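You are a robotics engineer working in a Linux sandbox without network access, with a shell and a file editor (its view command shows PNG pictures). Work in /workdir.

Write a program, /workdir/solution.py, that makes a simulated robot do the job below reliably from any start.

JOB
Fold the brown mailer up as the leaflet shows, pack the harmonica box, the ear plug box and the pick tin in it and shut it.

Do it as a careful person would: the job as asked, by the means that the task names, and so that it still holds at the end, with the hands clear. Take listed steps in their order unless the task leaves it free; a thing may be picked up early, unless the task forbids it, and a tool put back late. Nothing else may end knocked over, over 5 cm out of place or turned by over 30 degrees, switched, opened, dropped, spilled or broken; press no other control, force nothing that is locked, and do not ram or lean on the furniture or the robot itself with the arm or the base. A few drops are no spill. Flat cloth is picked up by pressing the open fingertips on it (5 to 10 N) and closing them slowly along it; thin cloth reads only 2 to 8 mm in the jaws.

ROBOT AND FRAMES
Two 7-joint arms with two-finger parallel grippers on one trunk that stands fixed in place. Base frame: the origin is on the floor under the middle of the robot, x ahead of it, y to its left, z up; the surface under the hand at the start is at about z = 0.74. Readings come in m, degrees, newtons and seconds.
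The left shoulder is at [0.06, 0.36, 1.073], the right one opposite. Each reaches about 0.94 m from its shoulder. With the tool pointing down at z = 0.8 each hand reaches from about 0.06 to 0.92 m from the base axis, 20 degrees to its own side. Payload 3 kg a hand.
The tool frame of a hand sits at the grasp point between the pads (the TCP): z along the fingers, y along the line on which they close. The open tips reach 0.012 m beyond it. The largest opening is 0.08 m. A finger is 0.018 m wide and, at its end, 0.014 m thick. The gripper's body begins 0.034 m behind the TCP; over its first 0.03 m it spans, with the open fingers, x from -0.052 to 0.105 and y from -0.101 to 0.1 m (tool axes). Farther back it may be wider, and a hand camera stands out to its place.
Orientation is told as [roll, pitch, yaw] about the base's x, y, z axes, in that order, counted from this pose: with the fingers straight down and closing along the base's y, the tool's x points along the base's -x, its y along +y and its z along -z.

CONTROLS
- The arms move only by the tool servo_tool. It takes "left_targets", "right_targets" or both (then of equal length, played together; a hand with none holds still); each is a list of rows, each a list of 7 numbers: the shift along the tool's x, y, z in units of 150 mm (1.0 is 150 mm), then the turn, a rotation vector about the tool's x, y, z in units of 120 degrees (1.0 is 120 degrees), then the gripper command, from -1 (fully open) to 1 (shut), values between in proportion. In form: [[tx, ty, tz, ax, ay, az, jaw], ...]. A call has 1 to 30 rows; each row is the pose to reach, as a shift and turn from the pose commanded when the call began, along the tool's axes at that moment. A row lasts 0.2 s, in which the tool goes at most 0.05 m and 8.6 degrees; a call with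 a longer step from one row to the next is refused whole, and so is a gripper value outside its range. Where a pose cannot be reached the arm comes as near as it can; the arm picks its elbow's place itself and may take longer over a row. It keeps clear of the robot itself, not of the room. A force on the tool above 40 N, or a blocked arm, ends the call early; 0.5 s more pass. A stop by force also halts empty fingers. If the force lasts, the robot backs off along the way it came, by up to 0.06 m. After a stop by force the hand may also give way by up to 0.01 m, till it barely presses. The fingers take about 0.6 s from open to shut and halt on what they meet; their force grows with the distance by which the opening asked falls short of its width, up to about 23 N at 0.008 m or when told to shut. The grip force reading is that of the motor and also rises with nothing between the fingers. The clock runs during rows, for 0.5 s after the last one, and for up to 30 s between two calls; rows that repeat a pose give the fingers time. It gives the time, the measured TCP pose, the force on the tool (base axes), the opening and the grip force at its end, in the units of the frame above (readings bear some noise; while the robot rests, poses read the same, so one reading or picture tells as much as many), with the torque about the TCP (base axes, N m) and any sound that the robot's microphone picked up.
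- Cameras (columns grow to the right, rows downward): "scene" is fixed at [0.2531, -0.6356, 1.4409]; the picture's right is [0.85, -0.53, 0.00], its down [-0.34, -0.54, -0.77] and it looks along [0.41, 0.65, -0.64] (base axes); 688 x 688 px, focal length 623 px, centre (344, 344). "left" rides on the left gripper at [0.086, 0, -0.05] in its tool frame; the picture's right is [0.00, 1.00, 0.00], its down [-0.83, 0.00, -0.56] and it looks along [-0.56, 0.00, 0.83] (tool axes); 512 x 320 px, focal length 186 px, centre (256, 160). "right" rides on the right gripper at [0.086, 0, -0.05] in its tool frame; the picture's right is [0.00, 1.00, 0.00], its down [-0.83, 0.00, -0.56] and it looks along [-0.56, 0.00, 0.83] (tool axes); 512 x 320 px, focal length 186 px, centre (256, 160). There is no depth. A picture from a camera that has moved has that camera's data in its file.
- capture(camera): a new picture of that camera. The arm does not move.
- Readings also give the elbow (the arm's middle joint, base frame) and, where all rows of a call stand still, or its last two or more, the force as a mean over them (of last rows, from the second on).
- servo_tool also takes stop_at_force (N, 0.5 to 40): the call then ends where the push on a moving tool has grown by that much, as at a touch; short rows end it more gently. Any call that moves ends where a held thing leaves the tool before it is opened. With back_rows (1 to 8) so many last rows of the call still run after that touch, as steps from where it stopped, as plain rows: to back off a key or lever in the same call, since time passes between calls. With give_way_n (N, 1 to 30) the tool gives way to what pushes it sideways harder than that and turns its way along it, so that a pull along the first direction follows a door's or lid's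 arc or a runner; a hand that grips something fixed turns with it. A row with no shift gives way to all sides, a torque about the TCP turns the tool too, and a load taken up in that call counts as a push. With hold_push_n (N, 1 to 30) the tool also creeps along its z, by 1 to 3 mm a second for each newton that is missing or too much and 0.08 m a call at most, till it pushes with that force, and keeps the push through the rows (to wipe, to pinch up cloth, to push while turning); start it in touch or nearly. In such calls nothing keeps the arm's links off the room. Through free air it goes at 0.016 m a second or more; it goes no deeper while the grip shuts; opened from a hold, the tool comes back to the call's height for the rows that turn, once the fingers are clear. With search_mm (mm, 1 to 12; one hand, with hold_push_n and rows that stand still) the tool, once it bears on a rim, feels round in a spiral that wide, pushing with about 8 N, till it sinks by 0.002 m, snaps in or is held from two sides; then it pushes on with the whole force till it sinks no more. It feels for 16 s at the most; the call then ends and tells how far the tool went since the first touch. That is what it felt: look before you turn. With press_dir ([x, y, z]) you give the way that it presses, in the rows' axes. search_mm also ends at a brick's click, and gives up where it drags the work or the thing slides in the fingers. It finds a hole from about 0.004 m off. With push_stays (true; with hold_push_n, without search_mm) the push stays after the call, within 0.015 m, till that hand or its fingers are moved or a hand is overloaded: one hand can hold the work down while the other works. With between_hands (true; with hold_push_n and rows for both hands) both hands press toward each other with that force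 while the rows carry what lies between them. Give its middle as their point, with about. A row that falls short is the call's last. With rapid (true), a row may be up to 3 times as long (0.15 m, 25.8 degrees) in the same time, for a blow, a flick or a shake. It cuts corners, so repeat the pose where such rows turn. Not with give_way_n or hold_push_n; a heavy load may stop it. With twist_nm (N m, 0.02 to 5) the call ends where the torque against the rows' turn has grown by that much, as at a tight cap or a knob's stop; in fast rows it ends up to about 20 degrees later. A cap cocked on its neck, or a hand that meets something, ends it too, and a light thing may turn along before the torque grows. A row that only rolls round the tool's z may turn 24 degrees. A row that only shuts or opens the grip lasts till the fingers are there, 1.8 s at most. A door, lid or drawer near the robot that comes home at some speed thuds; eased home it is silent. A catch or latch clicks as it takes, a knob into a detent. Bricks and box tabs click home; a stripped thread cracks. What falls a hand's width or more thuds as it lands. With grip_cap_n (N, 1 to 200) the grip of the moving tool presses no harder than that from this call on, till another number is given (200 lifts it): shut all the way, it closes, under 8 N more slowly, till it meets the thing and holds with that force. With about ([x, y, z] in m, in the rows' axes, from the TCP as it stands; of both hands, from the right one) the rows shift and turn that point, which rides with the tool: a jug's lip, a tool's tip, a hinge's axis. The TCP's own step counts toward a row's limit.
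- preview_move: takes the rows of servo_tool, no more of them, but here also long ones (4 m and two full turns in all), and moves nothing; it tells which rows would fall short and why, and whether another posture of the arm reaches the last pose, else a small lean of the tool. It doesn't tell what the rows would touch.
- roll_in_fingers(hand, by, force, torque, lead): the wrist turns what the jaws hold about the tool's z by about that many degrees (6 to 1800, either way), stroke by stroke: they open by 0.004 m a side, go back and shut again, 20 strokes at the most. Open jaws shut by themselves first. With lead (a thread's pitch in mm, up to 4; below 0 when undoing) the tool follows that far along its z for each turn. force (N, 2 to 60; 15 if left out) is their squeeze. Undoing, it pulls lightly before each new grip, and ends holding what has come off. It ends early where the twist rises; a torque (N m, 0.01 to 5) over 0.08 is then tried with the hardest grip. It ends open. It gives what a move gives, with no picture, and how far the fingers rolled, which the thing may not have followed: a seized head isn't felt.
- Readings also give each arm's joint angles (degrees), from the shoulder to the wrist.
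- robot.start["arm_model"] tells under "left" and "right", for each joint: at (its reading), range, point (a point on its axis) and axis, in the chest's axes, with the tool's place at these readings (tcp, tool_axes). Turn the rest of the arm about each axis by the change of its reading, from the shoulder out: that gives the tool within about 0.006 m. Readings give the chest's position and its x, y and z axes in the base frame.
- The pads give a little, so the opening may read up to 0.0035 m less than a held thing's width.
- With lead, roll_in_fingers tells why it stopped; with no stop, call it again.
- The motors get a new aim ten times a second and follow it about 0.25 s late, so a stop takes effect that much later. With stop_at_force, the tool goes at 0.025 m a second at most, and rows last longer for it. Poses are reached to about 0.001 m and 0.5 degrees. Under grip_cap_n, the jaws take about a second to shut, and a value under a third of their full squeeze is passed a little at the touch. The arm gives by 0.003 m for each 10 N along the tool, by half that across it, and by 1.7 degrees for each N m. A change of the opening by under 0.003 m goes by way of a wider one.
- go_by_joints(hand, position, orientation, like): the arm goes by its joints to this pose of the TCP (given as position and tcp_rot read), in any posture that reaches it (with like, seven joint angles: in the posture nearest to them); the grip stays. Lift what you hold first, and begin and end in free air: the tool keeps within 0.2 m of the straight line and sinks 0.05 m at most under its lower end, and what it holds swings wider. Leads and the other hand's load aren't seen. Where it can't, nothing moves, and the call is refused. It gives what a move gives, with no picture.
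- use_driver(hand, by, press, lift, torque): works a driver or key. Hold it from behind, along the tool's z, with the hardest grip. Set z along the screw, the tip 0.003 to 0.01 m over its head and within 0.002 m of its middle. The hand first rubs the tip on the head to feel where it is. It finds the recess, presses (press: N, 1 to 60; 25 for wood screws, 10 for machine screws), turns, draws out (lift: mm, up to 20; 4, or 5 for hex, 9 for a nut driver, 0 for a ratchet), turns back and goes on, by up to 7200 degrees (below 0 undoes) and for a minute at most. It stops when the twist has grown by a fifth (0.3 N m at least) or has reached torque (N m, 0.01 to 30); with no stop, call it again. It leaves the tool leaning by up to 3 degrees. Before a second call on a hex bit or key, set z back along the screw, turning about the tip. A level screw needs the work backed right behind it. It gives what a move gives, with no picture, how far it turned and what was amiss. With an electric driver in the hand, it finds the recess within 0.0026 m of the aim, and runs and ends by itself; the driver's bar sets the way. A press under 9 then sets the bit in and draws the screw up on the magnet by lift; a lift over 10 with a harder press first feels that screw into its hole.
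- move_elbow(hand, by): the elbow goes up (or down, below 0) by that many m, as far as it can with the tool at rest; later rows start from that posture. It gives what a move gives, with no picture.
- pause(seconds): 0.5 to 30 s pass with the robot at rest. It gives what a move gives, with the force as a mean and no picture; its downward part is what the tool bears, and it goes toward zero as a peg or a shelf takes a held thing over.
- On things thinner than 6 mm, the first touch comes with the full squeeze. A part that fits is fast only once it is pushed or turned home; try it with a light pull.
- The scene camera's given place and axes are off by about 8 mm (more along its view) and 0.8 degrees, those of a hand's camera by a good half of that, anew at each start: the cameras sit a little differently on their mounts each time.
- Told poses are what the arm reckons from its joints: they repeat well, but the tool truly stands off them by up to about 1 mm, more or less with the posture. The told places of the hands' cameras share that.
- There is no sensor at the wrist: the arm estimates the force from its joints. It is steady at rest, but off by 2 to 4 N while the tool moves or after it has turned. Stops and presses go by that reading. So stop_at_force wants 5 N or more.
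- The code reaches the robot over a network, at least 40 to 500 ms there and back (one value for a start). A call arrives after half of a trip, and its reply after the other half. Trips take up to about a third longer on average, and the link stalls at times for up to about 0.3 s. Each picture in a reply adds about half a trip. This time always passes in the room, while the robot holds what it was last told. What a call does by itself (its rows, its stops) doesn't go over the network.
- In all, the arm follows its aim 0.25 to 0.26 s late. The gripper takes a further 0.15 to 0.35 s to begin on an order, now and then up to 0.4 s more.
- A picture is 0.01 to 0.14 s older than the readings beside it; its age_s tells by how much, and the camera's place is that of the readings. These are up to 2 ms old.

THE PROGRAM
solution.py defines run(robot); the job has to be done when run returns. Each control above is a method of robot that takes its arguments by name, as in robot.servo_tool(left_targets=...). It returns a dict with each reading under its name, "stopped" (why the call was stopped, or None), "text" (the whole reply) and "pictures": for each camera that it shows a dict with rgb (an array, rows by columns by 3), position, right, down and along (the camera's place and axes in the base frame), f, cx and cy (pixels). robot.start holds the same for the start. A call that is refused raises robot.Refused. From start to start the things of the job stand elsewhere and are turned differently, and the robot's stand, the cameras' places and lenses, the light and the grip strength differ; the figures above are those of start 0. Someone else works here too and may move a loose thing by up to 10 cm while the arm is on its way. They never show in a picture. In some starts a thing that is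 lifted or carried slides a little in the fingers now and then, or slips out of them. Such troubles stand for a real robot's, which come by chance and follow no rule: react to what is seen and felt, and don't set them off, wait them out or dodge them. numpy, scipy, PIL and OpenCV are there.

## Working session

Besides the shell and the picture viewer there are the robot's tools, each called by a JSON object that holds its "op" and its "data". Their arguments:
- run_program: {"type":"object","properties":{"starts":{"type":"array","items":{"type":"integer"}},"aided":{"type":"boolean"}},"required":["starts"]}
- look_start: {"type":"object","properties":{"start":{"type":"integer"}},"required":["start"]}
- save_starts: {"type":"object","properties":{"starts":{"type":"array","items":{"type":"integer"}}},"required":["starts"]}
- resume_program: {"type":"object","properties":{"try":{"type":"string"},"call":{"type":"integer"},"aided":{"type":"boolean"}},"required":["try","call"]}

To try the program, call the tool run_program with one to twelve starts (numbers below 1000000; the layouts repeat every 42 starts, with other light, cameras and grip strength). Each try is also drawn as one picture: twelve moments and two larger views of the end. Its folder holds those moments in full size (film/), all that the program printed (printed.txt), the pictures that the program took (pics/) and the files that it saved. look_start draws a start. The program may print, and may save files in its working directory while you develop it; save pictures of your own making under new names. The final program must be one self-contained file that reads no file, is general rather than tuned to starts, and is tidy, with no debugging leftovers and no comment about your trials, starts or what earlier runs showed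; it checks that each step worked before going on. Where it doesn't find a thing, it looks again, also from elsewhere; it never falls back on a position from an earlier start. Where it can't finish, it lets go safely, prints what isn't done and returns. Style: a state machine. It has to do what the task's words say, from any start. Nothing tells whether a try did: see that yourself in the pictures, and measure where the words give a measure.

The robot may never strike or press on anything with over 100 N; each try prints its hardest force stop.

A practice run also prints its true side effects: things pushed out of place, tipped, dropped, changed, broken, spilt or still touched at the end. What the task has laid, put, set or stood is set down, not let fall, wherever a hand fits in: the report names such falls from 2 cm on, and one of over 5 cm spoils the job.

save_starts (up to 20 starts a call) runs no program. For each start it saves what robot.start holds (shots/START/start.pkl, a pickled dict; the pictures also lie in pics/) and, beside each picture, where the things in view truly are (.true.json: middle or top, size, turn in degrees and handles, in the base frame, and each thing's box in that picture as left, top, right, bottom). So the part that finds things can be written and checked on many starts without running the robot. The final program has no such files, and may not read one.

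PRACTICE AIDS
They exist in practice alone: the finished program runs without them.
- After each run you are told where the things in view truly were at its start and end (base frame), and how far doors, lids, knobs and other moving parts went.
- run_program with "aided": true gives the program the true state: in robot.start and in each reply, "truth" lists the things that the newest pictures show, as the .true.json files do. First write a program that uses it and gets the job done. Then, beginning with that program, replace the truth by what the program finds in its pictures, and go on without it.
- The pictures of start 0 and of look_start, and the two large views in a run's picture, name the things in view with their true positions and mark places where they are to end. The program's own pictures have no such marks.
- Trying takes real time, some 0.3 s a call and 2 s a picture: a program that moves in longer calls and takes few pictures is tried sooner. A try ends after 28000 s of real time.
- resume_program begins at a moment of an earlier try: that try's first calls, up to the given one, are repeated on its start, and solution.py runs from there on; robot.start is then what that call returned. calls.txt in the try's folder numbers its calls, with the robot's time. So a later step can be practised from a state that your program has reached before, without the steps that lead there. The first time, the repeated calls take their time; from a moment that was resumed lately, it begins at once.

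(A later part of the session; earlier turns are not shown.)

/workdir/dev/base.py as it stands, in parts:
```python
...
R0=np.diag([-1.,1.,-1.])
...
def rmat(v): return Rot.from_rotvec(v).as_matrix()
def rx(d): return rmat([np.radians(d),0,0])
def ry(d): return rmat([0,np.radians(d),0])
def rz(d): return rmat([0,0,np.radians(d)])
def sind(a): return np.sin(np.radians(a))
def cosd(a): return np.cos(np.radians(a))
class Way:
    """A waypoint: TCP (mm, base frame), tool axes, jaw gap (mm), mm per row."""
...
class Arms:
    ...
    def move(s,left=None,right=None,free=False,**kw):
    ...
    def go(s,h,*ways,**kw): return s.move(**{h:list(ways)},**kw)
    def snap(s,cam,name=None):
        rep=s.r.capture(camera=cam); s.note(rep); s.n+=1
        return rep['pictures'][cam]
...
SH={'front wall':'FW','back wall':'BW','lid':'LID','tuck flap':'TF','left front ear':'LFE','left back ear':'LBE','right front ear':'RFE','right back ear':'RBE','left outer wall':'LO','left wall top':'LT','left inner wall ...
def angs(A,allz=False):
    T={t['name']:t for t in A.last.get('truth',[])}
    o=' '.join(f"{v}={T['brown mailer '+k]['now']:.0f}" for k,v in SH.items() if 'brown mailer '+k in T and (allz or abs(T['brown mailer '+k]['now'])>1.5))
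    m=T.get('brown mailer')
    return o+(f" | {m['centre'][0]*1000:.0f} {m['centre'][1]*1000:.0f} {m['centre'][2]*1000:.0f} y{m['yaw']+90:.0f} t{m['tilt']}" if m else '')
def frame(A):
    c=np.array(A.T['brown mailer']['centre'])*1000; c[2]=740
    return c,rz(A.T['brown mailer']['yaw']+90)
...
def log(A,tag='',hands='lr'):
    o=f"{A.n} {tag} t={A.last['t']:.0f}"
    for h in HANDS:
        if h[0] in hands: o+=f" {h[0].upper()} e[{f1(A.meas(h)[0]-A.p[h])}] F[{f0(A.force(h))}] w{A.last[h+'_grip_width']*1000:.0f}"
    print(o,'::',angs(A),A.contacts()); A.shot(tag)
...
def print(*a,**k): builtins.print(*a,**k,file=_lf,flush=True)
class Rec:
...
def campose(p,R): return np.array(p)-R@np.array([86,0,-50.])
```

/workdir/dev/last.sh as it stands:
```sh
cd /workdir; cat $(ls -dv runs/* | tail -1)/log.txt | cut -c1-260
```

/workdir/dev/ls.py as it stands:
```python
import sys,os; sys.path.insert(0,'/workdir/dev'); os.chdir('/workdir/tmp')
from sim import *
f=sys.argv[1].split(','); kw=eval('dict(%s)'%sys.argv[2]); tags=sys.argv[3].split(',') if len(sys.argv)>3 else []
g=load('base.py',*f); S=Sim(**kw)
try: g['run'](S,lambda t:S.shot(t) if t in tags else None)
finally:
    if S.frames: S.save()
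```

View /workdir/runs/012_start7/film.png

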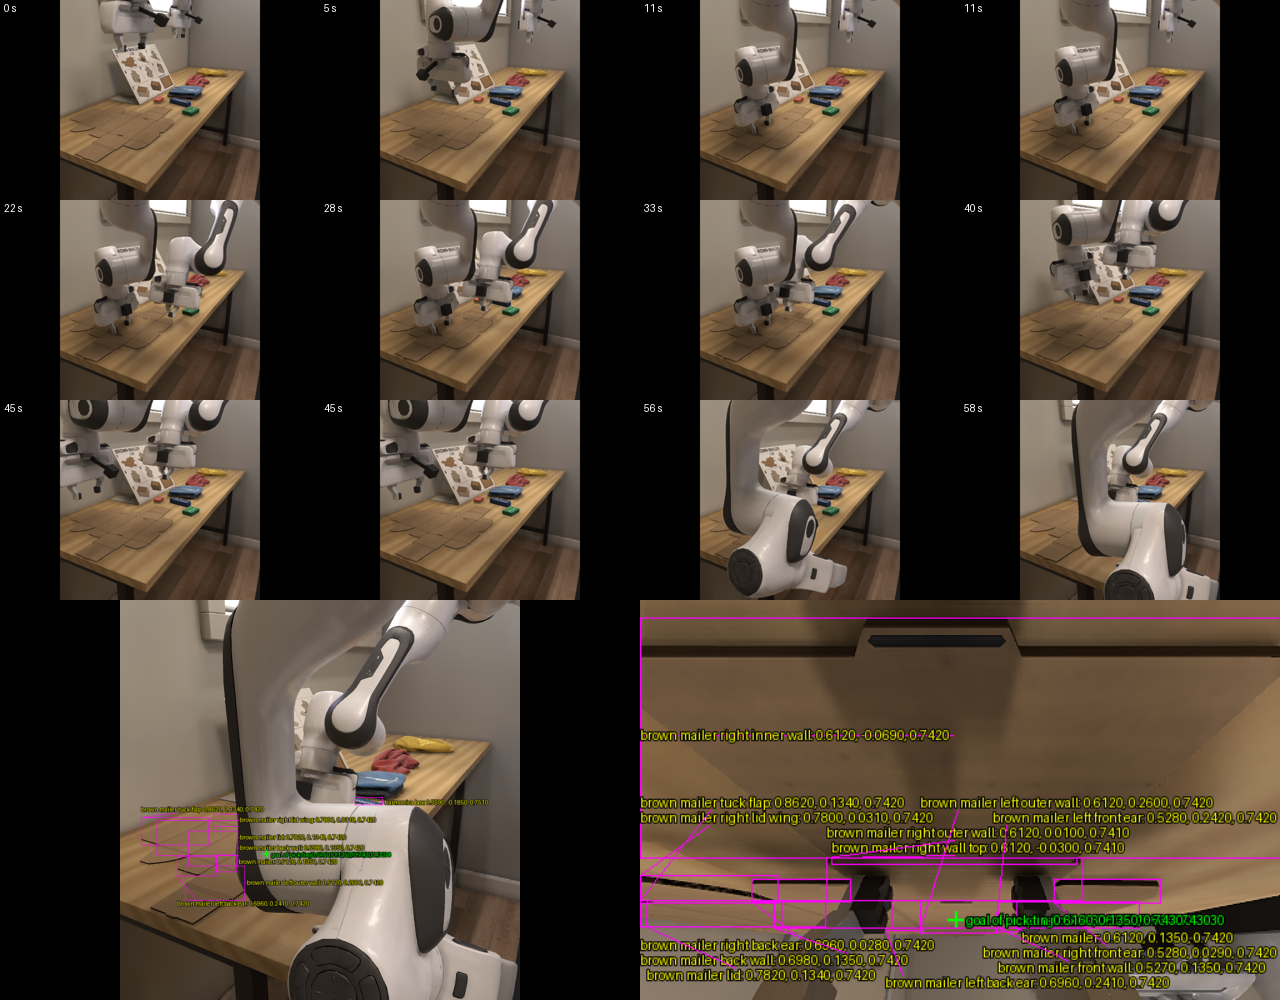

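```bash
cd /workdir && cat dev/e3.py; cat dev/e2.py; cat runs/011_start30/log.txt | cut -c1-200 | head -60
```

```text
def run(robot):
    A=Arms(Rec(robot))
    c,M=frame(A)
    W=lambda x,y,z: c+M@np.array([x,y,z])
    ang=lambda n: A.T['brown mailer '+n]['now']
    RL=M@ry(22)@rz(-180)@R0
    A.go('left',Way(W(30,0,30),RL,v=5),Way(W(100,0,24)),free=True)
    A.go('left',Way(W(100,0,11),v=1.5)); log(A,'pressed')
    y=0
    RT=M@ry(-20)@R0
    A.go('right',Way(W(-130,y,45)),Way(W(-130,y,45),RT),free=True)
    def Q(a,r=50): return Way(W(-49-r*cosd(a),y,2.5+r*sind(a))-RT@np.array([-9,0,12]),RT,v=8)
    A.go('right',*[Q(b) for b in np.linspace(45,110,8)]); log(A,'110','r')
    for a in (120,130,140,150,160,165):
        r=A.go('right',Q(a-5),Q(a)); log(A,f'to {a}','r')
        if r['stopped'] or np.linalg.norm(A.force('right'))>20: break
    A.snap('scene')
    A.go('right',*[Q(b) for b in np.linspace(a,50,12)]); log(A,'rel','r')
    A.pause(20); print('     20s',angs(A))
    A.snap('scene')
def run(robot):
    A=Arms(Rec(robot))
    c,M=frame(A)
    W=lambda x,y,z: c+M@np.array([x,y,z])
    ang=lambda n: A.T['brown mailer '+n]['now']
    Rd=ry(30)@R0
    A.move(right=[Way([450,-250,1050],R0,0)],left=[Way(campose(W(-50,0,200),Rd),Rd)],free=True)
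    A.snap('left'); print(angs(A,True))
    RL=M@ry(22)@rz(-180)@R0
    A.go('left',Way(W(30,0,100),RL,70),Way(W(30,0,24)),free=True)
    A.go('left',Way(W(30,0,10),v=1.5)); log(A,'pressed')
    RR=M@R0
    y=-35
    A.go('right',Way(W(-150,y,100),M@rz(-90)@R0),Way(W(-145,y,22),v=20),free=True)
    A.go('right',Way(W(-145,y,16),v=3),Way(W(-145,y,12.3),v=1))
    A.go('right',Way(W(-133,y,12.3),v=2)); log(A)
    def P(a,r=73,z=12.3,o=11): return Way(W(-49-o-r*cosd(a),y,z+r*sind(a)),v=4)
    for a in (10,20,28):
        A.go('right',P(a-5),P(a)); log(A,f'a={a}')
    A.go('right',Way(W(-142,y,40),v=4),Way(W(-142,y,15),v=4)); log(A,'rel')
    a0=ang('front wall'); z=15-73*sind(a0)
    A.go('right',P(a0,z=z))
    for a in (20,30,40,50):
        A.go('right',P(a-5,z=z),P(a,z=z)); log(A,f'a={a}')
    A.go('right',Way(W(-142,y,50),v=10),Way(W(-142,y,20),v=10)); log(A,'rel')
    RT=M@ry(-20)@rz(-90)@R0
    def Q(a,r=50): # finger corner on outer face
        return Way(W(-49-r*cosd(a),y,1.5+r*sind(a))-RT@np.array([0,11,12]),RT,v=8)
    for a in (70,90,110,125,140):
        a0=ang('front wall')
        A.go('right',*[Q(b,62) for b in np.linspace(max(a0-12,8),a,8)]); log(A,f'to {a}')
        A.go('right',*[Q(b,62) for b in np.linspace(a,max(a-70,10),8)]); log(A,'rel')
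    for i in range(3):
        A.pause(20); print('     20s',angs(A))
    A.snap('scene')
2 pressed t=58 L e[-0.5 -0.4 6.4] F[-13 0 30] w70 R e[-0.1 0.1 0.3] F[1 0 1] w0 :: FW=55 | 480 131 742 y73 t0
4 110 t=66 R e[-0.2 -0.4 0.2] F[1 -1 0] w0 :: FW=95 BW=4 | 480 132 745 y73 t4
5 to 120 t=67 R e[0.1 -1.0 0.2] F[2 -3 -0] w0 :: FW=107 BW=3 | 480 132 744 y73 t3
6 to 130 t=68 R e[0.2 -1.0 -0.1] F[2 -3 1] w0 :: FW=119 | 480 132 743 y73 t1
7 to 140 t=69 R e[0.4 -0.3 0.6] F[2 -4 1] w0 :: FW=130 | 480 132 742 y73 t1
8 to 150 t=70 R e[0.1 -1.5 2.9] F[-0 -6 6] w0 :: FW=138 LFE=-3 RFE=-3 | 480 132 741 y73 t0
9 to 160 t=71 R e[0.3 -2.7 8.3] F[-4 -13 17] w0 :: FW=142 LFE=-9 RFE=-9 | 481 132 741 y74 t0
11 rel t=77 R e[-0.6 0.4 0.2] F[1 1 -2] w0 :: FW=77 | 481 132 742 y74 t0
     20s FW=77 | 481 132 742 y74 t0
```

```bash
cd /workdir && cat > dev/e5.py <<'EOF'
CEN={'FW':(-85.5,0),'BW':(85.5,0),'LID':(169.3,0),'TF':(249.3,0),'LO':(0,124.7),'LT':(0,164.7),'LI':(0,203.7),'RO':(0,-124.7),'RT':(0,-164.7),'RI':(0,-203.7)}
class Job:
    def __init__(s,robot):
        s.A=A=Arms(Rec(robot)); s.robot=robot; s.locate()
    def locate(s): s.c,s.M=frame(s.A)
    def ang(s,n): return s.A.T['brown mailer '+{v:k for k,v in SH.items()}[n]]['now']
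    def way(s,p,R,at=(0,0,12),gap=None,**k):
        return Way(s.c+s.M@(np.array(p,float)-R@np.array(at,float)),s.M@R,gap,**k)
    def pinch(s,h,H,az,L,yaw,top=40,m=5,cap=12,depth=6,t0=-2.):
        """H hinge point, az outward direction, L length; yaw of the hand (az+-90)"""
        A=s.A; u=np.array([cosd(az),sind(az),0]); ax=np.cross(u,[0,0,1]); Rv=rz(yaw)@R0; sg=np.sign(Rv[:,1]@u)
        R=lambda t:rmat(ax*np.radians(t))@Rv
        P=np.array([*H,0])+u*(L+m-93.5)
        W=lambda z,t,g,d=0,**k:s.way(P+u*d+[0,0,z],R(t),at=(0,-sg*(g/2+13.5),12),**k)
        A.go(h,W(80,t0,80,gap=80),W(11,t0,80,v=25),free=True)
        A.go(h,W(5,t0,80,v=3),W(3-depth,t0,80,v=1.5)); log(A,'down',h[0])
        A.go(h,Way(gap=0,rows=2),grip_cap_n=cap); log(A,'shut',h[0])
        g=A.last[h+'_grip_width']*1000
        for t1,t2 in ((t0,8),(8,top)):
            if t2>t1: A.go(h,*[W(3-depth,t,g,(80-g)/2) for t in np.linspace(t1,t2,int((t2-t1)/3)+2)[1:]]); log(A,f'roll{t2}',h[0])
        A.go(h,Way(gap=80,rows=3),grip_cap_n=200)
        A.go(h,W(10,top,80,8,v=4),W(50,0,80,15,v=20),free=True); log(A,'rel',h[0])
def run(robot,shot=None):
    J=Job(robot); A=J.A
    if shot: A.shot=shot
    Rd=ry(30)@R0
    A.move(right=[Way([450,-250,1050],R0,0)],left=[Way(campose(J.c+J.M@[0,80,170],Rd),Rd)],free=True)
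    A.snap('left'); print(angs(A,True))
    for kw in (dict(),dict(m=9),dict(m=2),dict(cap=8),dict(cap=18),dict(t0=-1),dict(t0=-3),dict(depth=4)):
        print(kw); J.pinch('left',(-49,30),180,74,-90,top=8,**kw); J.locate()
    J.pinch('left',(-49,30),180,74,-90); J.locate()
    J.pinch('left',(-22,168.1),90,71.2,0); J.locate()
    J.pinch('left',(175,77.2),90,63.3,0); J.locate()
    A.snap('scene')
EOF
python3 dev/ls.py e5.py start=7 2>&1 | cut -c1-200 | tail -22; cat dev/base.py dev/e5.py > solution.py
```

```text
42 roll8 t=60 L e[-0.7 0.0 4.7] F[-7 0 16] w71 :: FW=10 | 614 136 741 y-1 t0 l.tipm~table:16 base~l.tipp:16 FW~l.tipp:9 FW~l.tipm:17
44 rel t=63 L e[0.0 0.0 -0.0] F[-0 0 0] w80 ::  | 615 136 741 y-1 t0 base~l.tipp:24 FW~l.tipm:16
{'depth': 4}
46 down t=65 L e[-0.0 0.0 4.6] F[0 -0 15] w80 ::  | 615 136 741 y-1 t0 l.tipm~table:8 base~l.tipp:7
47 shut t=66 L e[-1.4 0.0 4.5] F[-9 0 15] w71 ::  | 613 136 741 y-1 t0 l.tipm~table:12 base~l.tipp:13 FW~l.tipm:12 FW~l.tipp:6
48 roll8 t=68 L e[-0.3 0.0 2.8] F[-4 0 11] w62 :: FW=8 | 619 136 741 y-1 t0 l.tipm~table:6 base~l.tipp:15 FW~l.tipp:10 FW~l.tipm:15
50 rel t=70 L e[-0.0 -0.0 -0.0] F[-0 0 0] w80 ::  | 625 136 741 y-1 t0 base~l.tipp:18 FW~l.tipm:14
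52 down t=74 L e[-0.0 0.0 6.5] F[1 -0 22] w80 ::  | 625 136 741 y-1 t0 l.tipm~table:11 base~l.tipp:11
53 shut t=75 L e[-1.2 0.0 6.5] F[-7 0 21] w73 ::  | 622 136 741 y-1 t0 l.tipm~table:26 base~l.tipp:19 FW~l.tipm:15 FW~l.tipp:7
54 roll8 t=76 L e[-0.8 -0.0 4.7] F[-7 0 16] w71 :: FW=10 | 624 136 741 y-1 t0 l.tipm~table:9 base~l.tipp:16 FW~l.tipp:8 FW~l.tipm:16
55 roll40 t=78 L e[0.0 0.0 0.0] F[0 -0 0] w-2 :: FW=9 | 624 136 741 y-1 t0 base~l.tipp:15 FW~l.tipm:18
57 rel t=82 L e[-0.0 0.0 0.0] F[-0 0 0] w80 :: FW=9 | 630 136 741 y-1 t0 base~l.tipp:30
59 down t=87 L e[-0.0 -0.1 6.5] F[0 -1 21] w80 :: FW=9 | 630 136 742 y-1 t0 l.tipp~table:11 LT~l.tipm:6 LO~l.tipm:4
60 shut t=88 L e[0.1 1.5 6.4] F[0 10 21] w72 :: FW=9 | 629 139 741 y-1 t0 l.tipp~table:12 LO~l.tipm:8 LT~l.tipm:9 LI~l.tipp:13
61 roll8 t=90 L e[-0.0 0.7 4.6] F[0 6 16] w70 :: FW=9 LT=5 LI=5 | 630 136 741 y-1 t0 l.tipp~table:9 LO~l.tipm:16 LT~l.tipm:12 LI~l.tipp:16
62 roll40 t=92 L e[0.0 -0.0 0.0] F[0 0 -0] w22 :: FW=9 LI=15 | 630 127 741 y-1 t0 LO~l.tipm:14 LI~l.tipp:17 LT~l.tipm:8 LI~l.tipm:10
64 rel t=96 L e[0.0 0.0 0.0] F[0 0 0] w80 :: FW=9 LI=15 | 631 122 741 y-0 t0 LI~l.tipm:28 LT~l.tipm:5
66 down t=100 L e[0.0 0.0 6.5] F[0 -1 22] w80 :: FW=9 LI=15 | 631 122 742 y-0 t0 l.tipp~table:11 LID~l.tipm:10
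67 shut t=101 L e[0.1 1.6 6.5] F[0 10 21] w72 :: FW=9 LI=15 | 632 124 742 y-0 t0 l.tipp~table:16 LID~l.tipm:20 LW~l.tipp:10
68 roll8 t=102 L e[0.0 0.8 4.8] F[0 7 16] w70 :: FW=9 LI=15 LW=11 | 631 123 742 y-0 t0 l.tipp~table:8 LID~l.tipm:18 LW~l.tipp:16
69 roll40 t=105 L e[0.0 -0.1 -0.0] F[-0 -0 0] w-2 :: FW=9 LI=15 LW=9 | 632 123 741 y0 t0 LID~l.tipm:14 LW~l.tipp:17 left~UNREACH:3
71 rel t=108 L e[0.0 0.0 0.0] F[0 0 0] w80 :: FW=9 LI=15 LW=9 | 631 118 741 y-0 t0 left~UNREACH:3 LID~l.tipm:29
```

{"op": "run_program", "data": {"starts": [7], "aided": true}}

```text
start 7: the program ran to its end; ended at 180 s after 72 calls; force stops 4, the hardest at 41 N; side effects: none; picture: runs/013_start7/film.png
truly, at the start (base frame, m): brown mailer middle [0.61, 0.136, 0.741], turned -91.0 degrees; harmonica box middle [0.559, -0.185, 0.751], turned -11.0 degrees; brown mailer inside top [0.614, 0.136, 0.743], turned -91.0 degrees; ear plug box middle [0.47, -0.102, 0.749], turned 80.0 degrees; pick tin middle [0.672, -0.17, 0.748], turned -82.0 degrees; brown mailer left front ear middle [0.527, 0.243, 0.741], turned to -0.0 degrees (shut 90.0, open 0.0); folded blue baby shirt middle [0.595, -0.345, 0.77], turned -89.0 degrees; brown mailer left outer wall middle [0.612, 0.261, 0.741], turned to -0.0 degrees (shut 90.0, open 0.0); brown mailer front wall middle [0.525, 0.137, 0.741], turned to -0.0 degrees (shut 90.0, open 0.0); brown mailer left wall top middle [0.612, 0.301, 0.741], turned to 0.0 degrees (shut 90.0, open 0.0); folded grey baby shirt middle [0.603, -0.342, 0.75], turned -91.0 degrees; mailer leaflet middle [0.825, -0.285, 0.873], turned -89.0 degrees; brown mailer left inner wall middle [0.612, 0.34, 0.741], turned to 0.0 degrees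 (shut 90.0, open 0.0); brown mailer left back ear middle [0.695, 0.242, 0.741], turned to 0.0 degrees (shut 90.0, open 0.0); brown mailer back wall middle [0.696, 0.135, 0.741], turned to -0.0 degrees (shut 90.0, open 0.0); brown mailer right inner wall middle [0.609, -0.068, 0.741], turned to 0.0 degrees (shut 90.0, open 0.0)
truly, at the end (base frame, m): brown mailer middle [0.655, 0.102, 0.742], turned -95.0 degrees; harmonica box middle [0.559, -0.185, 0.751], turned -11.0 degrees; brown mailer inside top [0.659, 0.102, 0.743], turned -95.0 degrees; ear plug box middle [0.47, -0.102, 0.749], turned 80.0 degrees; pick tin middle [0.671, -0.175, 0.748], turned -82.0 degrees; brown mailer left lid wing middle [0.831, 0.191, 0.742], turned to 0.0 degrees (shut 90.0, open 0.0); brown mailer left back ear middle [0.747, 0.201, 0.742], turned to 0.3 degrees (shut 90.0, open 0.0); brown mailer lid middle [0.823, 0.087, 0.742], turned to -0.0 degrees (shut 90.0, open 0.0); brown mailer left wall top middle [0.669, 0.266, 0.742], turned to -0.5 degrees (shut 90.0, open 0.0); brown mailer left inner wall middle [0.672, 0.304, 0.75], turned to 14.3 degrees (shut 90.0, open 0.0); brown mailer left outer wall middle [0.665, 0.226, 0.742], turned to 0.0 degrees (shut 90.0, open 0.0); brown mailer tuck flap middle [0.903, 0.08, 0.742], turned to 0.2 degrees (shut 90.0, open 0.0); brown mailer back wall middle [0.74, 0.095, 0.742], turned to -0.0 degrees (shut 90.0, open 0.0); brown mailer left front ear middle [0.58, 0.215, 0.742], turned to 0.5 degrees (shut 90.0, open 0.0); brown mailer right lid wing middle [0.813, -0.016, 0.742], turned to 0.2 degrees (shut 90.0, open 0.0); brown mailer right back ear middle [0.729, -0.011, 0.742], turned to 0.4 degrees (shut 90.0, open 0.0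)
truly, parts that move: brown mailer left front ear turns from 90 (shut) to 0 (open) degrees: -0 at the start, -0 to 0.5 on the way, 0.5 at the end; brown mailer left outer wall turns from 90 (shut) to 0 (open) degrees: -0 at the start, -0.1 to 0.6 on the way, 0 at the end; brown mailer front wall turns from 90 (shut) to 0 (open) degrees: -0 at the start, -0 to 9.1 on the way, 1.2 at the end; brown mailer left wall top turns from 90 (shut) to 0 (open) degrees: 0 at the start, -0.6 to 3.2 on the way, -0.5 at the end; brown mailer left inner wall turns from 90 (shut) to 0 (open) degrees: 0 at the start, -0.1 to 38.5 on the way, 14.3 at the end; brown mailer left back ear turns from 90 (shut) to 0 (open) degrees: 0 at the start, 0 to 0.4 on the way, 0.3 at the end; brown mailer back wall turns from 90 (shut) to 0 (open) degrees: -0 at the start, -0.1 to -0 on the way, -0 at the end; brown mailer right inner wall turns from 90 (shut) to 0 (open) degrees: 0 at the start, 0 to 0 on the way, 0 at the end
```

```bash
/workdir/dev/last.sh
```

```text
FW=-0 BW=-0 LID=-0 LFE=-0 LBE=0 RBE=0 LO=-0 LT=0 LI=0 RO=-0 LW=0 | 610 136 741 y-1 t0
{}
4 down t=8 L e[-0.1 0.5 6.4] F[-5 -2 23] w80 ::  | 610 136 741 y-1 t0 
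5 shut t=14 L e[0.1 -0.1 6.6] F[-6 -3 23] w71 ::  | 609 135 742 y0 t0 
6 roll8 t=15 L e[1.0 -0.8 4.0] F[-4 -4 16] w67 :: FW=9 | 612 135 741 y-1 t0 
8 rel t=20 L e[-0.0 0.5 -0.9] F[-1 -6 5] w80 ::  | 615 134 742 y-1 t0 
{'m': 9}
10 down t=23 L e[0.6 -0.3 6.5] F[-5 -0 22] w80 ::  | 615 134 742 y-1 t0 
11 shut t=29 L e[-0.8 -1.1 6.7] F[-7 -4 20] w66 ::  | 612 134 742 y-1 t0 
12 roll8 t=31 L e[0.7 -1.4 4.6] F[-6 -4 16] w63 :: FW=8 | 614 134 741 y-1 t0 
14 rel t=35 L e[-0.1 -0.2 -0.4] F[-1 -3 5] w80 ::  | 621 134 742 y-2 t0 
{'m': 2}
16 down t=39 L e[0.1 0.1 6.6] F[-5 -2 23] w80 ::  | 621 134 741 y-2 t0 
17 shut t=44 L e[-0.8 -0.4 6.5] F[-8 -4 22] w72 ::  | 621 134 741 y-2 t0 
18 roll8 t=46 L e[1.0 -0.8 4.1] F[-4 -3 13] w67 :: FW=9 | 626 133 741 y-2 t0 
20 rel t=50 L e[0.1 0.1 -0.2] F[-1 -6 3] w80 ::  | 633 134 742 y-2 t0 
{'cap': 8}
22 down t=54 L e[0.4 -0.1 6.6] F[-8 -2 20] w80 ::  | 633 134 742 y-2 t0 
23 shut t=60 L e[0.5 -0.4 6.6] F[-6 -4 20] w73 ::  | 631 134 742 y-2 t0 
24 roll8 t=62 L e[0.9 -0.6 3.8] F[-4 -4 12] w72 :: FW=9 | 632 134 741 y-2 t0 
26 rel t=66 L e[-0.8 0.4 -0.8] F[-2 -5 4] w80 ::  | 637 133 742 y-2 t0 
{'cap': 18}
28 down t=69 L e[0.7 -0.4 6.7] F[-4 -3 18] w80 ::  | 637 133 742 y-2 t0 
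29 shut t=75 L e[-1.6 -0.5 6.7] F[-12 -2 22] w65 ::  | 637 133 742 y-2 t0 
30 roll8 t=76 L e[2.6 -0.3 3.1] F[0 -4 12] w33 ::  | 635 133 742 y-2 t0 
32 rel t=81 L e[-0.1 -0.2 -0.1] F[-1 -6 2] w80 ::  | 643 132 742 y-2 t0 
{'t0': -1}
34 down t=85 L e[0.6 -0.1 5.7] F[-4 -4 16] w79 ::  | 643 132 741 y-2 t0 
35 shut t=90 L e[1.1 0.2 5.7] F[-4 -2 18] w71 ::  | 642 132 742 y-2 t0 
NOTE 36 ['stopped in row 4 (left hand): the force on the tool passed its limit at 40 N (the readings are from after the stop); the commanded pose is now the measured one']
36 roll8 t=92 L e[0.0 0.0 0.0] F[-2 -5 6] w66 ::  | 646 132 741 y-2 t0 
38 rel t=95 L e[0.1 0.0 -0.0] F[0 -4 2] w80 ::  | 648 132 742 y-2 t0 
{'t0': -3}
40 down t=99 L e[-0.1 0.1 7.5] F[-4 -2 24] w80 ::  | 648 132 741 y-2 t0 
NOTE 41 ['stopped in row 1 (left hand): the force on the tool passed its limit at 40 N (the readings are from after the stop); the commanded pose is now the measured one']
41 shut t=100 L e[0.0 0.0 0.0] F[2 -6 6] w72 ::  | 645 132 742 y-2 t0 
42 roll8 t=101 L e[3.3 -0.2 3.6] F[2 -3 12] w52 ::  | 643 132 741 y-2 t0 
44 rel t=106 L e[-0.0 0.2 -0.2] F[-0 -5 2] w80 ::  | 645 132 742 y-2 t0 
{'depth': 4}
46 down t=109 L e[0.4 -0.4 4.7] F[-4 -4 13] w80 ::  | 645 132 742 y-2 t0 
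47 shut t=116 L e[-0.4 -1.2 4.8] F[-8 -5 15] w48 ::  | 654 132 742 y-2 t0 
48 roll8 t=118 L e[0.3 -0.1 0.6] F[-2 -4 8] w1 ::  | 648 133 741 y-2 t0 
NOTE 49 ['stopped in row 1 (left hand): the force on the tool passed its limit at 41 N (the readings are from after the stop); the commanded pose is now the measured one']
50 rel t=121 L e[0.2 0.1 -1.2] F[-1 -7 5] w80 ::  | 661 131 742 y-2 t0 
52 down t=125 L e[-0.3 0.3 6.6] F[-5 -1 22] w80 ::  | 661 131 741 y-2 t0 
53 shut t=130 L e[-1.0 -0.1 6.8] F[-8 -2 22] w68 ::  | 660 131 742 y-2 t0 
54 roll8 t=132 L e[0.8 -0.8 4.5] F[-4 -1 12] w66 :: FW=9 | 663 131 741 y-2 t0 
NOTE 55 ['stopped in row 5 (left hand): the force on the tool passed its limit at 40 N (the readings are from after the stop); the commanded pose is now the measured one']
55 roll40 t=134 L e[0.0 0.0 0.0] F[-0 -3 2] w74 ::  | 665 130 741 y-2 t0 
57 rel t=138 L e[0.5 0.4 -0.5] F[-1 -4 3] w80 ::  | 663 131 742 y-2 t0 
59 down t=144 L e[-0.1 0.1 6.6] F[-9 -2 19] w80 ::  | 663 131 742 y-2 t0 
60 shut t=150 L e[2.4 2.6 6.6] F[-3 2 16] w66 ::  | 661 132 742 y-3 t0 
61 roll8 t=152 L e[2.7 1.0 4.9] F[-3 2 14] w65 :: LT=3 LI=7 | 661 130 742 y-3 t0 
62 roll40 t=155 L e[1.5 0.2 3.9] F[2 2 13] w56 :: LT=3 LI=38 | 662 125 742 y-2 t0 
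64 rel t=160 L e[0.3 -0.9 -0.4] F[-4 -3 4] w80 :: LI=14 | 662 119 742 y-2 t0 
66 down t=165 L e[0.5 0.4 6.4] F[-8 -0 17] w80 :: LI=14 | 662 119 742 y-2 t0 
67 shut t=171 L e[2.2 2.0 6.8] F[1 1 14] w42 :: LI=14 | 660 111 742 y-3 t0 
68 roll8 t=173 L e[0.7 -1.0 3.2] F[-1 -2 5] w0 :: LI=14 | 662 119 742 y-1 t0 
NOTE 69 ['left hand out of reach, approached as far as the arm can: row 2 (row 2: the arm is stretched; short by 0.003 m and 3.0 degrees)']
69 roll40 t=174 L e[-0.8 13.0 -11.7] F[-3 -3 6] w0 :: LI=14 | 661 119 742 y-1 t0 
71 rel t=180 L e[-0.3 24.9 -25.7] F[-5 -5 13] w78 :: LI=14 | 655 102 742 y-5 t0 
```

```bash
cd /workdir
cat > dev/j.py <<'EOF'
def side(s,lean,cam=1):
    """body along X, leaning outward on side s; cam=1: camera inward/up, -1 outward"""
    return rx(-s*lean)@rz(90*s*cam)@R0
def tips(gap,which=(1,-1)):
    return np.array([(x,f*(gap/2+y),12.) for f in which for x in(-8.7,8.7) for y in(0,13.5)])
class Job:
    def __init__(s,robot):
        s.A=A=Arms(Rec(robot)); s.robot=robot; s.locate()
    def locate(s): s.c,s.M=frame(s.A)
    def ang(s,n): return s.A.T['brown mailer '+{v:k for k,v in SH.items()}[n]]['now']
    def way(s,p,R,at=(0,0,12),gap=None,**k):
        return Way(s.c+s.M@(np.array(p,float)-R@np.array(at,float)),s.M@R,gap,**k)
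    def low(s,p,R,gap,**k):
        """tip centre over p[:2], lowest point at p[2]"""
        dz=(tips(gap)@R.T)[:,2].min()-(R@[0,0,12.])[2]
        return s.way((p[0],p[1],p[2]-dz),R,gap=gap,**k)
    def hold(s,h,x,y,R,gap,z=3,depth=5):
        s.A.go(h,s.low((x,y,z+100),R,gap),s.low((x,y,z+8),R,gap,v=25),free=True)
        s.A.go(h,s.low((x,y,z+2),R,gap,v=3),s.low((x,y,z-depth),R,gap,v=1.5)); log(s.A,'hold',h[0])
    def up(s,h,dz=130):
        A=s.A; A.go(h,Way(A.p[h]+[0,0,10],v=5),Way(A.p[h]+[0,0,dz],v=30),free=True)
    def pinch(s,h,H,az,L,yaw,top=40,m=5,cap=6,depth=4,t0=-1.7):
        """H hinge point, az outward direction, L length; yaw of the hand (az+-90)"""
        A=s.A; u=np.array([cosd(az),sind(az),0]); ax=np.cross(u,[0,0,1]); Rv=rz(yaw)@R0; sg=np.sign(Rv[:,1]@u)
        R=lambda t:rmat(ax*np.radians(t))@Rv
        P=np.array([*H,0])+u*(L+m-91)
        W=lambda z,t,g,d=0,**k:s.way(P+u*d+[0,0,z],R(t),at=(0,-sg*(g/2+11),12),**k)
        A.go(h,W(80,t0,80,gap=80),W(11,t0,80,v=25),free=True)
        A.go(h,W(5,t0,80,v=3),W(3-depth,t0,80,v=1.5)); log(A,'down',h[0])
        A.go(h,Way(gap=0,rows=1),grip_cap_n=cap); log(A,'shut',h[0])
        g=A.last[h+'_grip_width']*1000
        A.go(h,*[W(3-depth-np.interp(t,[t0,2],[0,2]),t,g,(80-g)/2) for t in (0,2,*np.arange(4,top+1,3))]); log(A,'roll',h[0])
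        g2=A.last[h+'_grip_width']*1000
        A.go(h,Way(gap=min(80,g2+6),rows=2),grip_cap_n=200)
        A.go(h,W(10,top,g,8,v=4),W(25,top-10,g,15,gap=80,v=8),W(70,0,80,15,v=20),free=True); log(A,'rel',h[0]); s.locate()
    def front(s,top=138):
        A=s.A
        s.pinch('left',(-49,30),180,74,-90)
        A.go('left',s.way((0,45,150),rz(-90)@R0))
        s.hold('left',25,40,ry(10)@rz(-179)@R0,60)
        R=side(-1,15,-1); y=-72; L=lambda x,z,**k:s.low((x-13.5,y,z),R,0,**k)
        A.go('right',L(-133,100),L(-133,9,v=25),free=True)
        A.go('right',L(-130,4,v=3),L(-120,4,v=3),*[L(-46-73*cosd(a),73*sind(a)-12,v=6) for a in range(15,66,10)]); log(A,'lift2','r')
        A.go('right',L(-100,50,v=8),L(-100,42,v=8),*[L(-49-60*cosd(a)-1.5*sind(a),1.5+60*sind(a)-1.5*cosd(a),v=9) for a in np.linspace(60,top,8)]); log(A,'over','r')
        A.go('right',*[L(-49-60*cosd(a),1.5+60*sind(a),v=12) for a in np.linspace(top,.58*top-25,6)]); s.up('right'); log(A,'rel','r')
        s.up('left'); A.go('left',s.way((0,200,180),rz(-90)@R0),s.way((0,200,180),R0))
    def ear(s,sd,f):
        """f=-1 front, +1 back"""
        A=s.A; h='left' if sd>0 else 'right'; R=side(sd,62); z=25; xh=f*(49+z/np.tan(np.radians(max(40,s.ang('FW' if f<0 else 'BW')))))
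        def P(e,rho,corner,**k):
            return s.way((xh-f*(rho*sind(e)-1.5*cosd(e))+f*corner*13.5,sd*(84.8+rho*cosd(e)+1.5*sind(e)),z),R,at=(8.7,0,12),gap=0,**k)
        A.go(h,s.way((f*80,sd*160,120),R,gap=0),s.way((f*80,sd*150,z),R,at=(8.7,0,12),v=25),P(-15,33,1,v=15),free=True)
        A.go(h,*[P(e,33,1,v=7) for e in (0,20,40,60,80)],P(85,32,-1,v=7)); log(A,'ear90',h[0])
        A.go(h,*[P(e,30,-1,v=6) for e in (100,120,135,145)]); log(A,'ear135',h[0])
        A.go(h,*[P(e,30,-1,v=10) for e in (130,100,60)],s.way((0,sd*160,60),R),s.way((0,sd*200,150),R)); log(A,'rel',h[0])
    def roll(s,sd,x=0):
        A=s.A; h='left' if sd>0 else 'right'
        def pt(a,b,r):
            d=lambda t:np.array([cosd(t),sind(t)])
            return np.array([88.2,1.5])+73.1*d(a)+6.8*d(a+b/2)+r*d(a+b)-1.5*d(a+b+90)
        def L(q,lean,dz=0,**k): return s.way((x,sd*q[0],q[1]),rx(-sd*lean)@R0,at=(0,-sd*53,12-dz),gap=80,**k)
        A.go(h,L((252,80),0),L((252,12),0,v=25),free=True)
        A.go(h,L((250,4),0,v=4),L((238,4),0,v=4),*[L(pt(0,b,69),l,12,v=6) for b,l in ((20,0),(30,0),(40,0),(50,0),(60,0),(70,0),(80,0))]); log(A,'lift',h[0])
        A.go(h,*[L(pt(a,b,57),0,v=8) for a,b in ((5,85),(15,85),(30,85),(45,85),(60,85),(75,85),(88,85))]); log(A,'up',h[0])
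        def G(y,z,g,**k): return s.way((x,sd*y,z),R0,at=(0,sd*g/2,12),gap=g,**k)
        A.go(h,*[L(pt(90,b,57),0,v=6) for b in (95,105,115)]); log(A,'over',h[0])
        A.go(h,*[G(y,z,g,rows=2) for y,z,g in ((112,50,70),(102,48,60),(92,46,50),(90,42,44),(90,38,38),(90,35,32))]); log(A,'down',h[0])
        for g in (26,20,16,13,10): A.go(h,G(89.7,35,g,rows=2)); log(A,f'g{g}',h[0])
        A.go(h,Way(gap=0,rows=2)); log(A,'pinch',h[0])
        A.go(h,Way(gap=30,rows=3)); log(A,'open',h[0]); s.up(h); log(A,'up',h[0])
EOF
cat > dev/e6.py <<'EOF'
def run(robot,shot=None):
    J=Job(robot); A=J.A
    if shot: A.shot=shot
    Rd=ry(30)@R0
    A.move(right=[Way([450,-250,1050],R0,0)],left=[Way(campose(J.c+J.M@[-60,80,160],Rd),Rd)],free=True)
    A.snap('left'); print(angs(A,True))
    J.front(); J.locate()
    J.hold("right",0,-145,side(-1,22,-1),55)
    J.ear(1,-1); J.locate(); J.up('right',20)
    J.pinch('left',(22,168.1),90,71.2,0,top=34)
    J.hold("right",0,-145,side(-1,22,-1),55)
    J.roll(1); A.snap('scene'); A.snap('left')
EOF
python3 dev/ls.py j.py,e6.py start=7,mu_f=.85 2>&1 | cut -c1-220; cat dev/base.py dev/j.py dev/e6.py > solution.py
```

```text
FW=0 BW=-0 LID=0 TF=-0 LFE=0 LBE=0 RFE=-0 RBE=0 LO=0 LT=-0 LI=0 RO=0 RT=-0 RI=0 LW=0 RW=0 | 610 136 741 y-1 t0
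4 down t=7 L e[-0.0 -0.0 4.1] F[0 -0 14] w80 ::  | 610 136 741 y-1 t0 base~l.tipp:8 l.tipm~table:6
5 shut t=8 L e[-0.4 -0.0 4.1] F[-2 0 14] w74 ::  | 608 136 741 y-1 t0 l.tipm~table:7 base~l.tipp:13 FW~l.tipm:10 FW~l.tipp:4
6 roll t=11 L e[0.6 -0.0 4.8] F[-5 0 21] w67 :: FW=45 | 609 136 741 y-1 t0 l.tipm~table:4 base~l.tipp:20 FW~l.tipp:6 FW~l.tipm:14
8 rel t=15 L e[-0.0 0.0 -0.0] F[-0 0 0] w80 :: FW=18 | 608 136 741 y-1 t0 base~l.tipp:31 FW~l.tipm:14
11 hold t=21 L e[0.2 0.0 4.7] F[-1 0 16] w60 :: FW=18 | 608 136 741 y-1 t0 base~l.tipp:9 base~l.tipm:7
13 lift2 t=30 R e[-0.2 0.1 -0.3] F[-1 0 -1] w-2 :: FW=67 | 609 136 741 y-0 t0 base~l.tipp:10 base~l.tipm:7 FW~r.rootm:10 FW~r.tipm:4
14 over t=34 R e[-0.2 -0.2 1.1] F[-1 -0 4] w-2 :: FW=133 | 610 136 741 y1 t0 base~l.tipp:10 base~l.tipm:7 FW~r.tipm:17
16 rel t=38 R e[0.0 0.0 -0.1] F[-0 -0 0] w-2 :: FW=72 | 611 136 741 y1 t0 base~l.tipp:10 base~l.tipm:7 FW~r.tipm:3
20 hold t=49 R e[-0.0 -0.5 4.7] F[-0 2 17] w55 :: FW=72 RT=2 | 610 136 741 y1 t0 base~l.tipp:9 base~l.tipm:7 RO~r.tipp:10 RO~r.tipm:11
22 ear90 t=56 L e[-0.1 0.3 0.1] F[-0 1 0] w-2 :: FW=78 LFE=85 RT=2 | 612 135 741 y0 t0 RO~r.tipp:10 RO~r.tipm:10 LFE~l.tipm:2
23 ear135 t=58 L e[0.1 1.5 0.5] F[1 5 1] w-2 :: FW=68 LFE=139 | 610 134 741 y1 t0 LFE~l.tipm:1 RO~r.tipp:10 RO~r.tipm:9 LFE~l.tipp:5
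24 rel t=61 L e[-0.0 0.0 -0.0] F[-0 0 0] w-2 :: FW=72 LFE=75 RT=2 | 610 135 741 y1 t0 LFE~l.tipp:4 RO~r.tipp:10 RO~r.tipm:10 LFE~l.tipm:1
27 down t=67 L e[0.0 0.0 4.1] F[0 -0 14] w80 :: FW=72 LFE=75 | 610 135 742 y1 t0 RO~r.tipp:9 RO~r.tipm:9 LT~l.tipm:5 l.tipp~table:6 LO~l.tipm:3
28 shut t=68 L e[-0.1 0.6 4.1] F[-0 4 14] w74 :: FW=72 LFE=75 | 610 137 742 y1 t0 l.tipp~table:11 LO~l.tipm:5 LT~l.tipm:7 LI~l.tipp:5
29 roll t=71 L e[-0.1 -0.6 4.5] F[-0 4 19] w67 :: FW=72 LFE=75 LT=4 LI=35 | 611 135 742 y1 t0 l.tipp~table:4 LO~l.tipm:17 LT~l.tipm:8 LI~l.tipp:16
31 rel t=74 L e[-0.0 0.0 0.0] F[-0 0 0] w80 :: FW=72 LFE=75 LI=12 | 610 136 741 y1 t0 LO~l.tipm:23 LI~l.tipp:10
33 hold t=78 R e[-0.0 -0.5 4.7] F[-0 2 17] w55 :: FW=72 LFE=75 LI=12 RT=2 | 610 136 741 y1 t0 RO~r.tipp:10 RO~r.tipm:11
35 lift t=85 L e[-0.0 0.1 0.1] F[-0 1 1] w80 :: FW=72 LFE=75 LO=2 LT=38 LI=40 RT=2 | 610 135 741 y1 t0 RO~r.tipp:10 RO~r.tipm:11 LI~l.tipm:10
36 up t=90 L e[-0.0 0.0 0.2] F[0 0 1] w80 :: FW=70 LFE=89 LO=88 LT=45 LI=39 RT=2 | 610 134 741 y1 t0 LI~l.tipm:1 RO~r.tipp:9 RO~r.tipm:9
37 over t=91 L e[-0.0 0.0 0.5] F[0 0 1] w80 :: FW=70 LFE=88 LO=87 LT=78 LI=43 RT=2 | 610 134 741 y1 t0 LI~l.tipm:1 RO~r.tipp:9 RO~r.tipm:9
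38 down t=94 L e[0.0 -0.0 0.4] F[0 -0 1] w32 :: FW=71 LFE=88 LO=88 LT=80 LI=73 RT=2 | 610 134 741 y1 t0 LFE~LO:3 LI~l.tipm:3 RO~r.tipp:10 RO~r.tipm:10 LFE~LI:5 LO~l.tipp:4
39 g26 t=95 L e[0.1 -0.1 0.2] F[0 -1 1] w26 :: FW=71 LFE=88 LO=88 LT=81 LI=78 RT=2 | 610 134 741 y1 t0 LO~l.tipp:4 LI~l.tipm:2 RO~r.tipp:9 RO~r.tipm:9
40 g20 t=95 L e[0.0 -0.3 0.1] F[0 -2 0] w20 :: FW=71 LFE=89 LO=88 LT=82 LI=84 RT=2 | 610 134 741 y1 t0 LFE~LI:2 LO~l.tipp:5 LI~l.tipm:2 RO~r.tipp:9 RO~r.tipm:9
41 g16 t=96 L e[0.0 -0.3 0.0] F[0 -2 0] w16 :: FW=71 LFE=89 LO=89 LT=83 LI=88 RT=2 | 610 134 741 y1 t0 LFE~LO:2 LFE~LI:3 LI~l.tipm:2 RO~r.tipp:10 RO~r.tipm:10 LO~l.tipp:4
42 g13 t=97 L e[-0.0 -0.3 -0.1] F[0 -2 -0] w13 :: FW=71 LFE=89 LO=89 LT=85 LI=91 RT=2 | 610 134 741 y1 t0 LFE~LO:2 LFE~LI:3 LI~l.tipm:2 RO~r.tipp:10 RO~r.tipm:10 LO~l.tipp:4
NOTE 43 ['sound: click']
43 g10 t=98 L e[-0.0 -0.3 -0.1] F[0 -2 -0] w10 :: FW=71 LFE=89 LO=89 LT=87 LI=93 RT=2 | 610 134 741 y1 t0 LFE~LO:2 LFE~LI:3 LI~l.tipm:3 RO~r.tipp:10 RO~r.tipm:10 LO~l.tipp:3
44 pinch t=98 L e[-0.0 -0.2 0.0] F[-0 -2 0] w9 :: FW=71 LFE=89 LO=89 LT=87 LI=93 RT=2 | 610 135 742 y1 t0 LFE~LO:2 LFE~LI:10 LI~l.tipm:26 RO~r.tipp:10 RO~r.tipm:9 LO~l.tipp:23
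45 open t=99 L e[-0.0 -0.0 0.0] F[0 0 -0] w30 :: FW=71 LFE=89 LO=89 LT=88 LI=91 RT=2 | 610 135 741 y1 t0 LFE~LI:9 LO~l.tipp:22 LI~l.tipm:25 RO~r.tipp:10 RO~r.tipm:9
46 up t=101 L e[-0.0 -0.0 -0.1] F[0 0 0] w30 :: FW=71 LFE=89 LO=89 LT=88 LI=90 RT=2 | 610 135 741 y1 t0 RO~r.tipp:7 RO~r.tipm:9
```

{"op": "run_program", "data": {"starts": [7], "aided": true}}

```text
start 7: the program ran to its end; ended at 128 s after 48 calls; force stops 1, the hardest at 40 N; side effects: mailer right side is still touched; picture: runs/014_start7/film.png
truly, at the start (base frame, m): brown mailer middle [0.61, 0.136, 0.741], turned -91.0 degrees; harmonica box middle [0.559, -0.185, 0.751], turned -11.0 degrees; brown mailer inside top [0.614, 0.136, 0.743], turned -91.0 degrees; ear plug box middle [0.47, -0.102, 0.749], turned 80.0 degrees; pick tin middle [0.672, -0.17, 0.748], turned -82.0 degrees; brown mailer left front ear middle [0.527, 0.243, 0.741], turned to -0.0 degrees (shut 90.0, open 0.0); folded blue baby shirt middle [0.595, -0.345, 0.77], turned -89.0 degrees; brown mailer left outer wall middle [0.612, 0.261, 0.741], turned to -0.0 degrees (shut 90.0, open 0.0); brown mailer front wall middle [0.525, 0.137, 0.741], turned to -0.0 degrees (shut 90.0, open 0.0); brown mailer left wall top middle [0.612, 0.301, 0.741], turned to 0.0 degrees (shut 90.0, open 0.0); folded grey baby shirt middle [0.603, -0.342, 0.75], turned -91.0 degrees; mailer leaflet middle [0.825, -0.285, 0.873], turned -89.0 degrees; brown mailer left inner wall middle [0.612, 0.34, 0.741], turned to 0.0 degrees (shut 90.0, open 0.0); brown mailer left back ear middle [0.695, 0.242, 0.741], turned to 0.0 degrees (shut 90.0, open 0.0); brown mailer back wall middle [0.696, 0.135, 0.741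], turned to -0.0 degrees (shut 90.0, open 0.0); brown mailer right inner wall middle [0.609, -0.068, 0.741], turned to 0.0 degrees (shut 90.0, open 0.0)
truly, at the end (base frame, m): brown mailer middle [0.623, 0.111, 0.742], turned -92.0 degrees; harmonica box middle [0.559, -0.185, 0.751], turned -11.0 degrees; brown mailer inside top [0.627, 0.111, 0.743], turned -92.0 degrees; ear plug box middle [0.47, -0.102, 0.749], turned 80.0 degrees; pick tin middle [0.672, -0.17, 0.748], turned -82.0 degrees; brown mailer right wall top middle [0.616, -0.054, 0.742], turned to 0.7 degrees (shut 90.0, open 0.0); brown mailer right outer wall middle [0.618, -0.014, 0.741], turned to -0.0 degrees (shut 90.0, open 0.0); brown mailer right inner wall middle [0.615, -0.093, 0.743], turned to 1.1 degrees (shut 90.0, open 0.0); brown mailer right front ear middle [0.535, 0.008, 0.742], turned to 1.3 degrees (shut 90.0, open 0.0); brown mailer right back ear middle [0.703, 0.001, 0.742], turned to 1.4 degrees (shut 90.0, open 0.0); brown mailer left inner wall middle [0.627, 0.223, 0.818], turned to 92.9 degrees (shut 90.0, open 0.0); brown mailer left wall top middle [0.629, 0.252, 0.797], turned to 10.1 degrees (shut 90.0, open 0.0); brown mailer left outer wall middle [0.628, 0.225, 0.768], turned to 46.1 degrees (shut 90.0, open 0.0); brown mailer front wall middle [0.538, 0.114, 0.742], turned to 0.1 degrees (shut 90.0, open 0.0); brown mailer back wall middle [0.709, 0.107, 0.742], turned to 0.0 degrees (shut 90.0, open 0.0); brown mailer right lid wing middle [0.787, 0.001, 0.742], turned to 1.3 degrees (shut 90.0, open 0.0)
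truly, parts that move: brown mailer left front ear turns from 90 (shut) to 0 (open) degrees: -0 at the start, -0 to -0 on the way, 0 at the end; brown mailer left outer wall turns from 90 (shut) to 0 (open) degrees: -0 at the start, -0.1 to 88.8 on the way, 46.1 at the end; brown mailer front wall turns from 90 (shut) to 0 (open) degrees: -0 at the start, -0 to 0.3 on the way, 0.1 at the end; brown mailer left wall top turns from 90 (shut) to 0 (open) degrees: 0 at the start, -0.1 to 25.6 on the way, 10.1 at the end; brown mailer left inner wall turns from 90 (shut) to 0 (open) degrees: 0 at the start, 0 to 154.7 on the way, 92.9 at the end; brown mailer left back ear turns from 90 (shut) to 0 (open) degrees: 0 at the start, 0 to 0 on the way, 0 at the end; brown mailer back wall turns from 90 (shut) to 0 (open) degrees: -0 at the start, -0 to -0 on the way, 0 at the end; brown mailer right inner wall turns from 90 (shut) to 0 (open) degrees: 0 at the start, 0 to 1.1 on the way, 1.1 at the end
```

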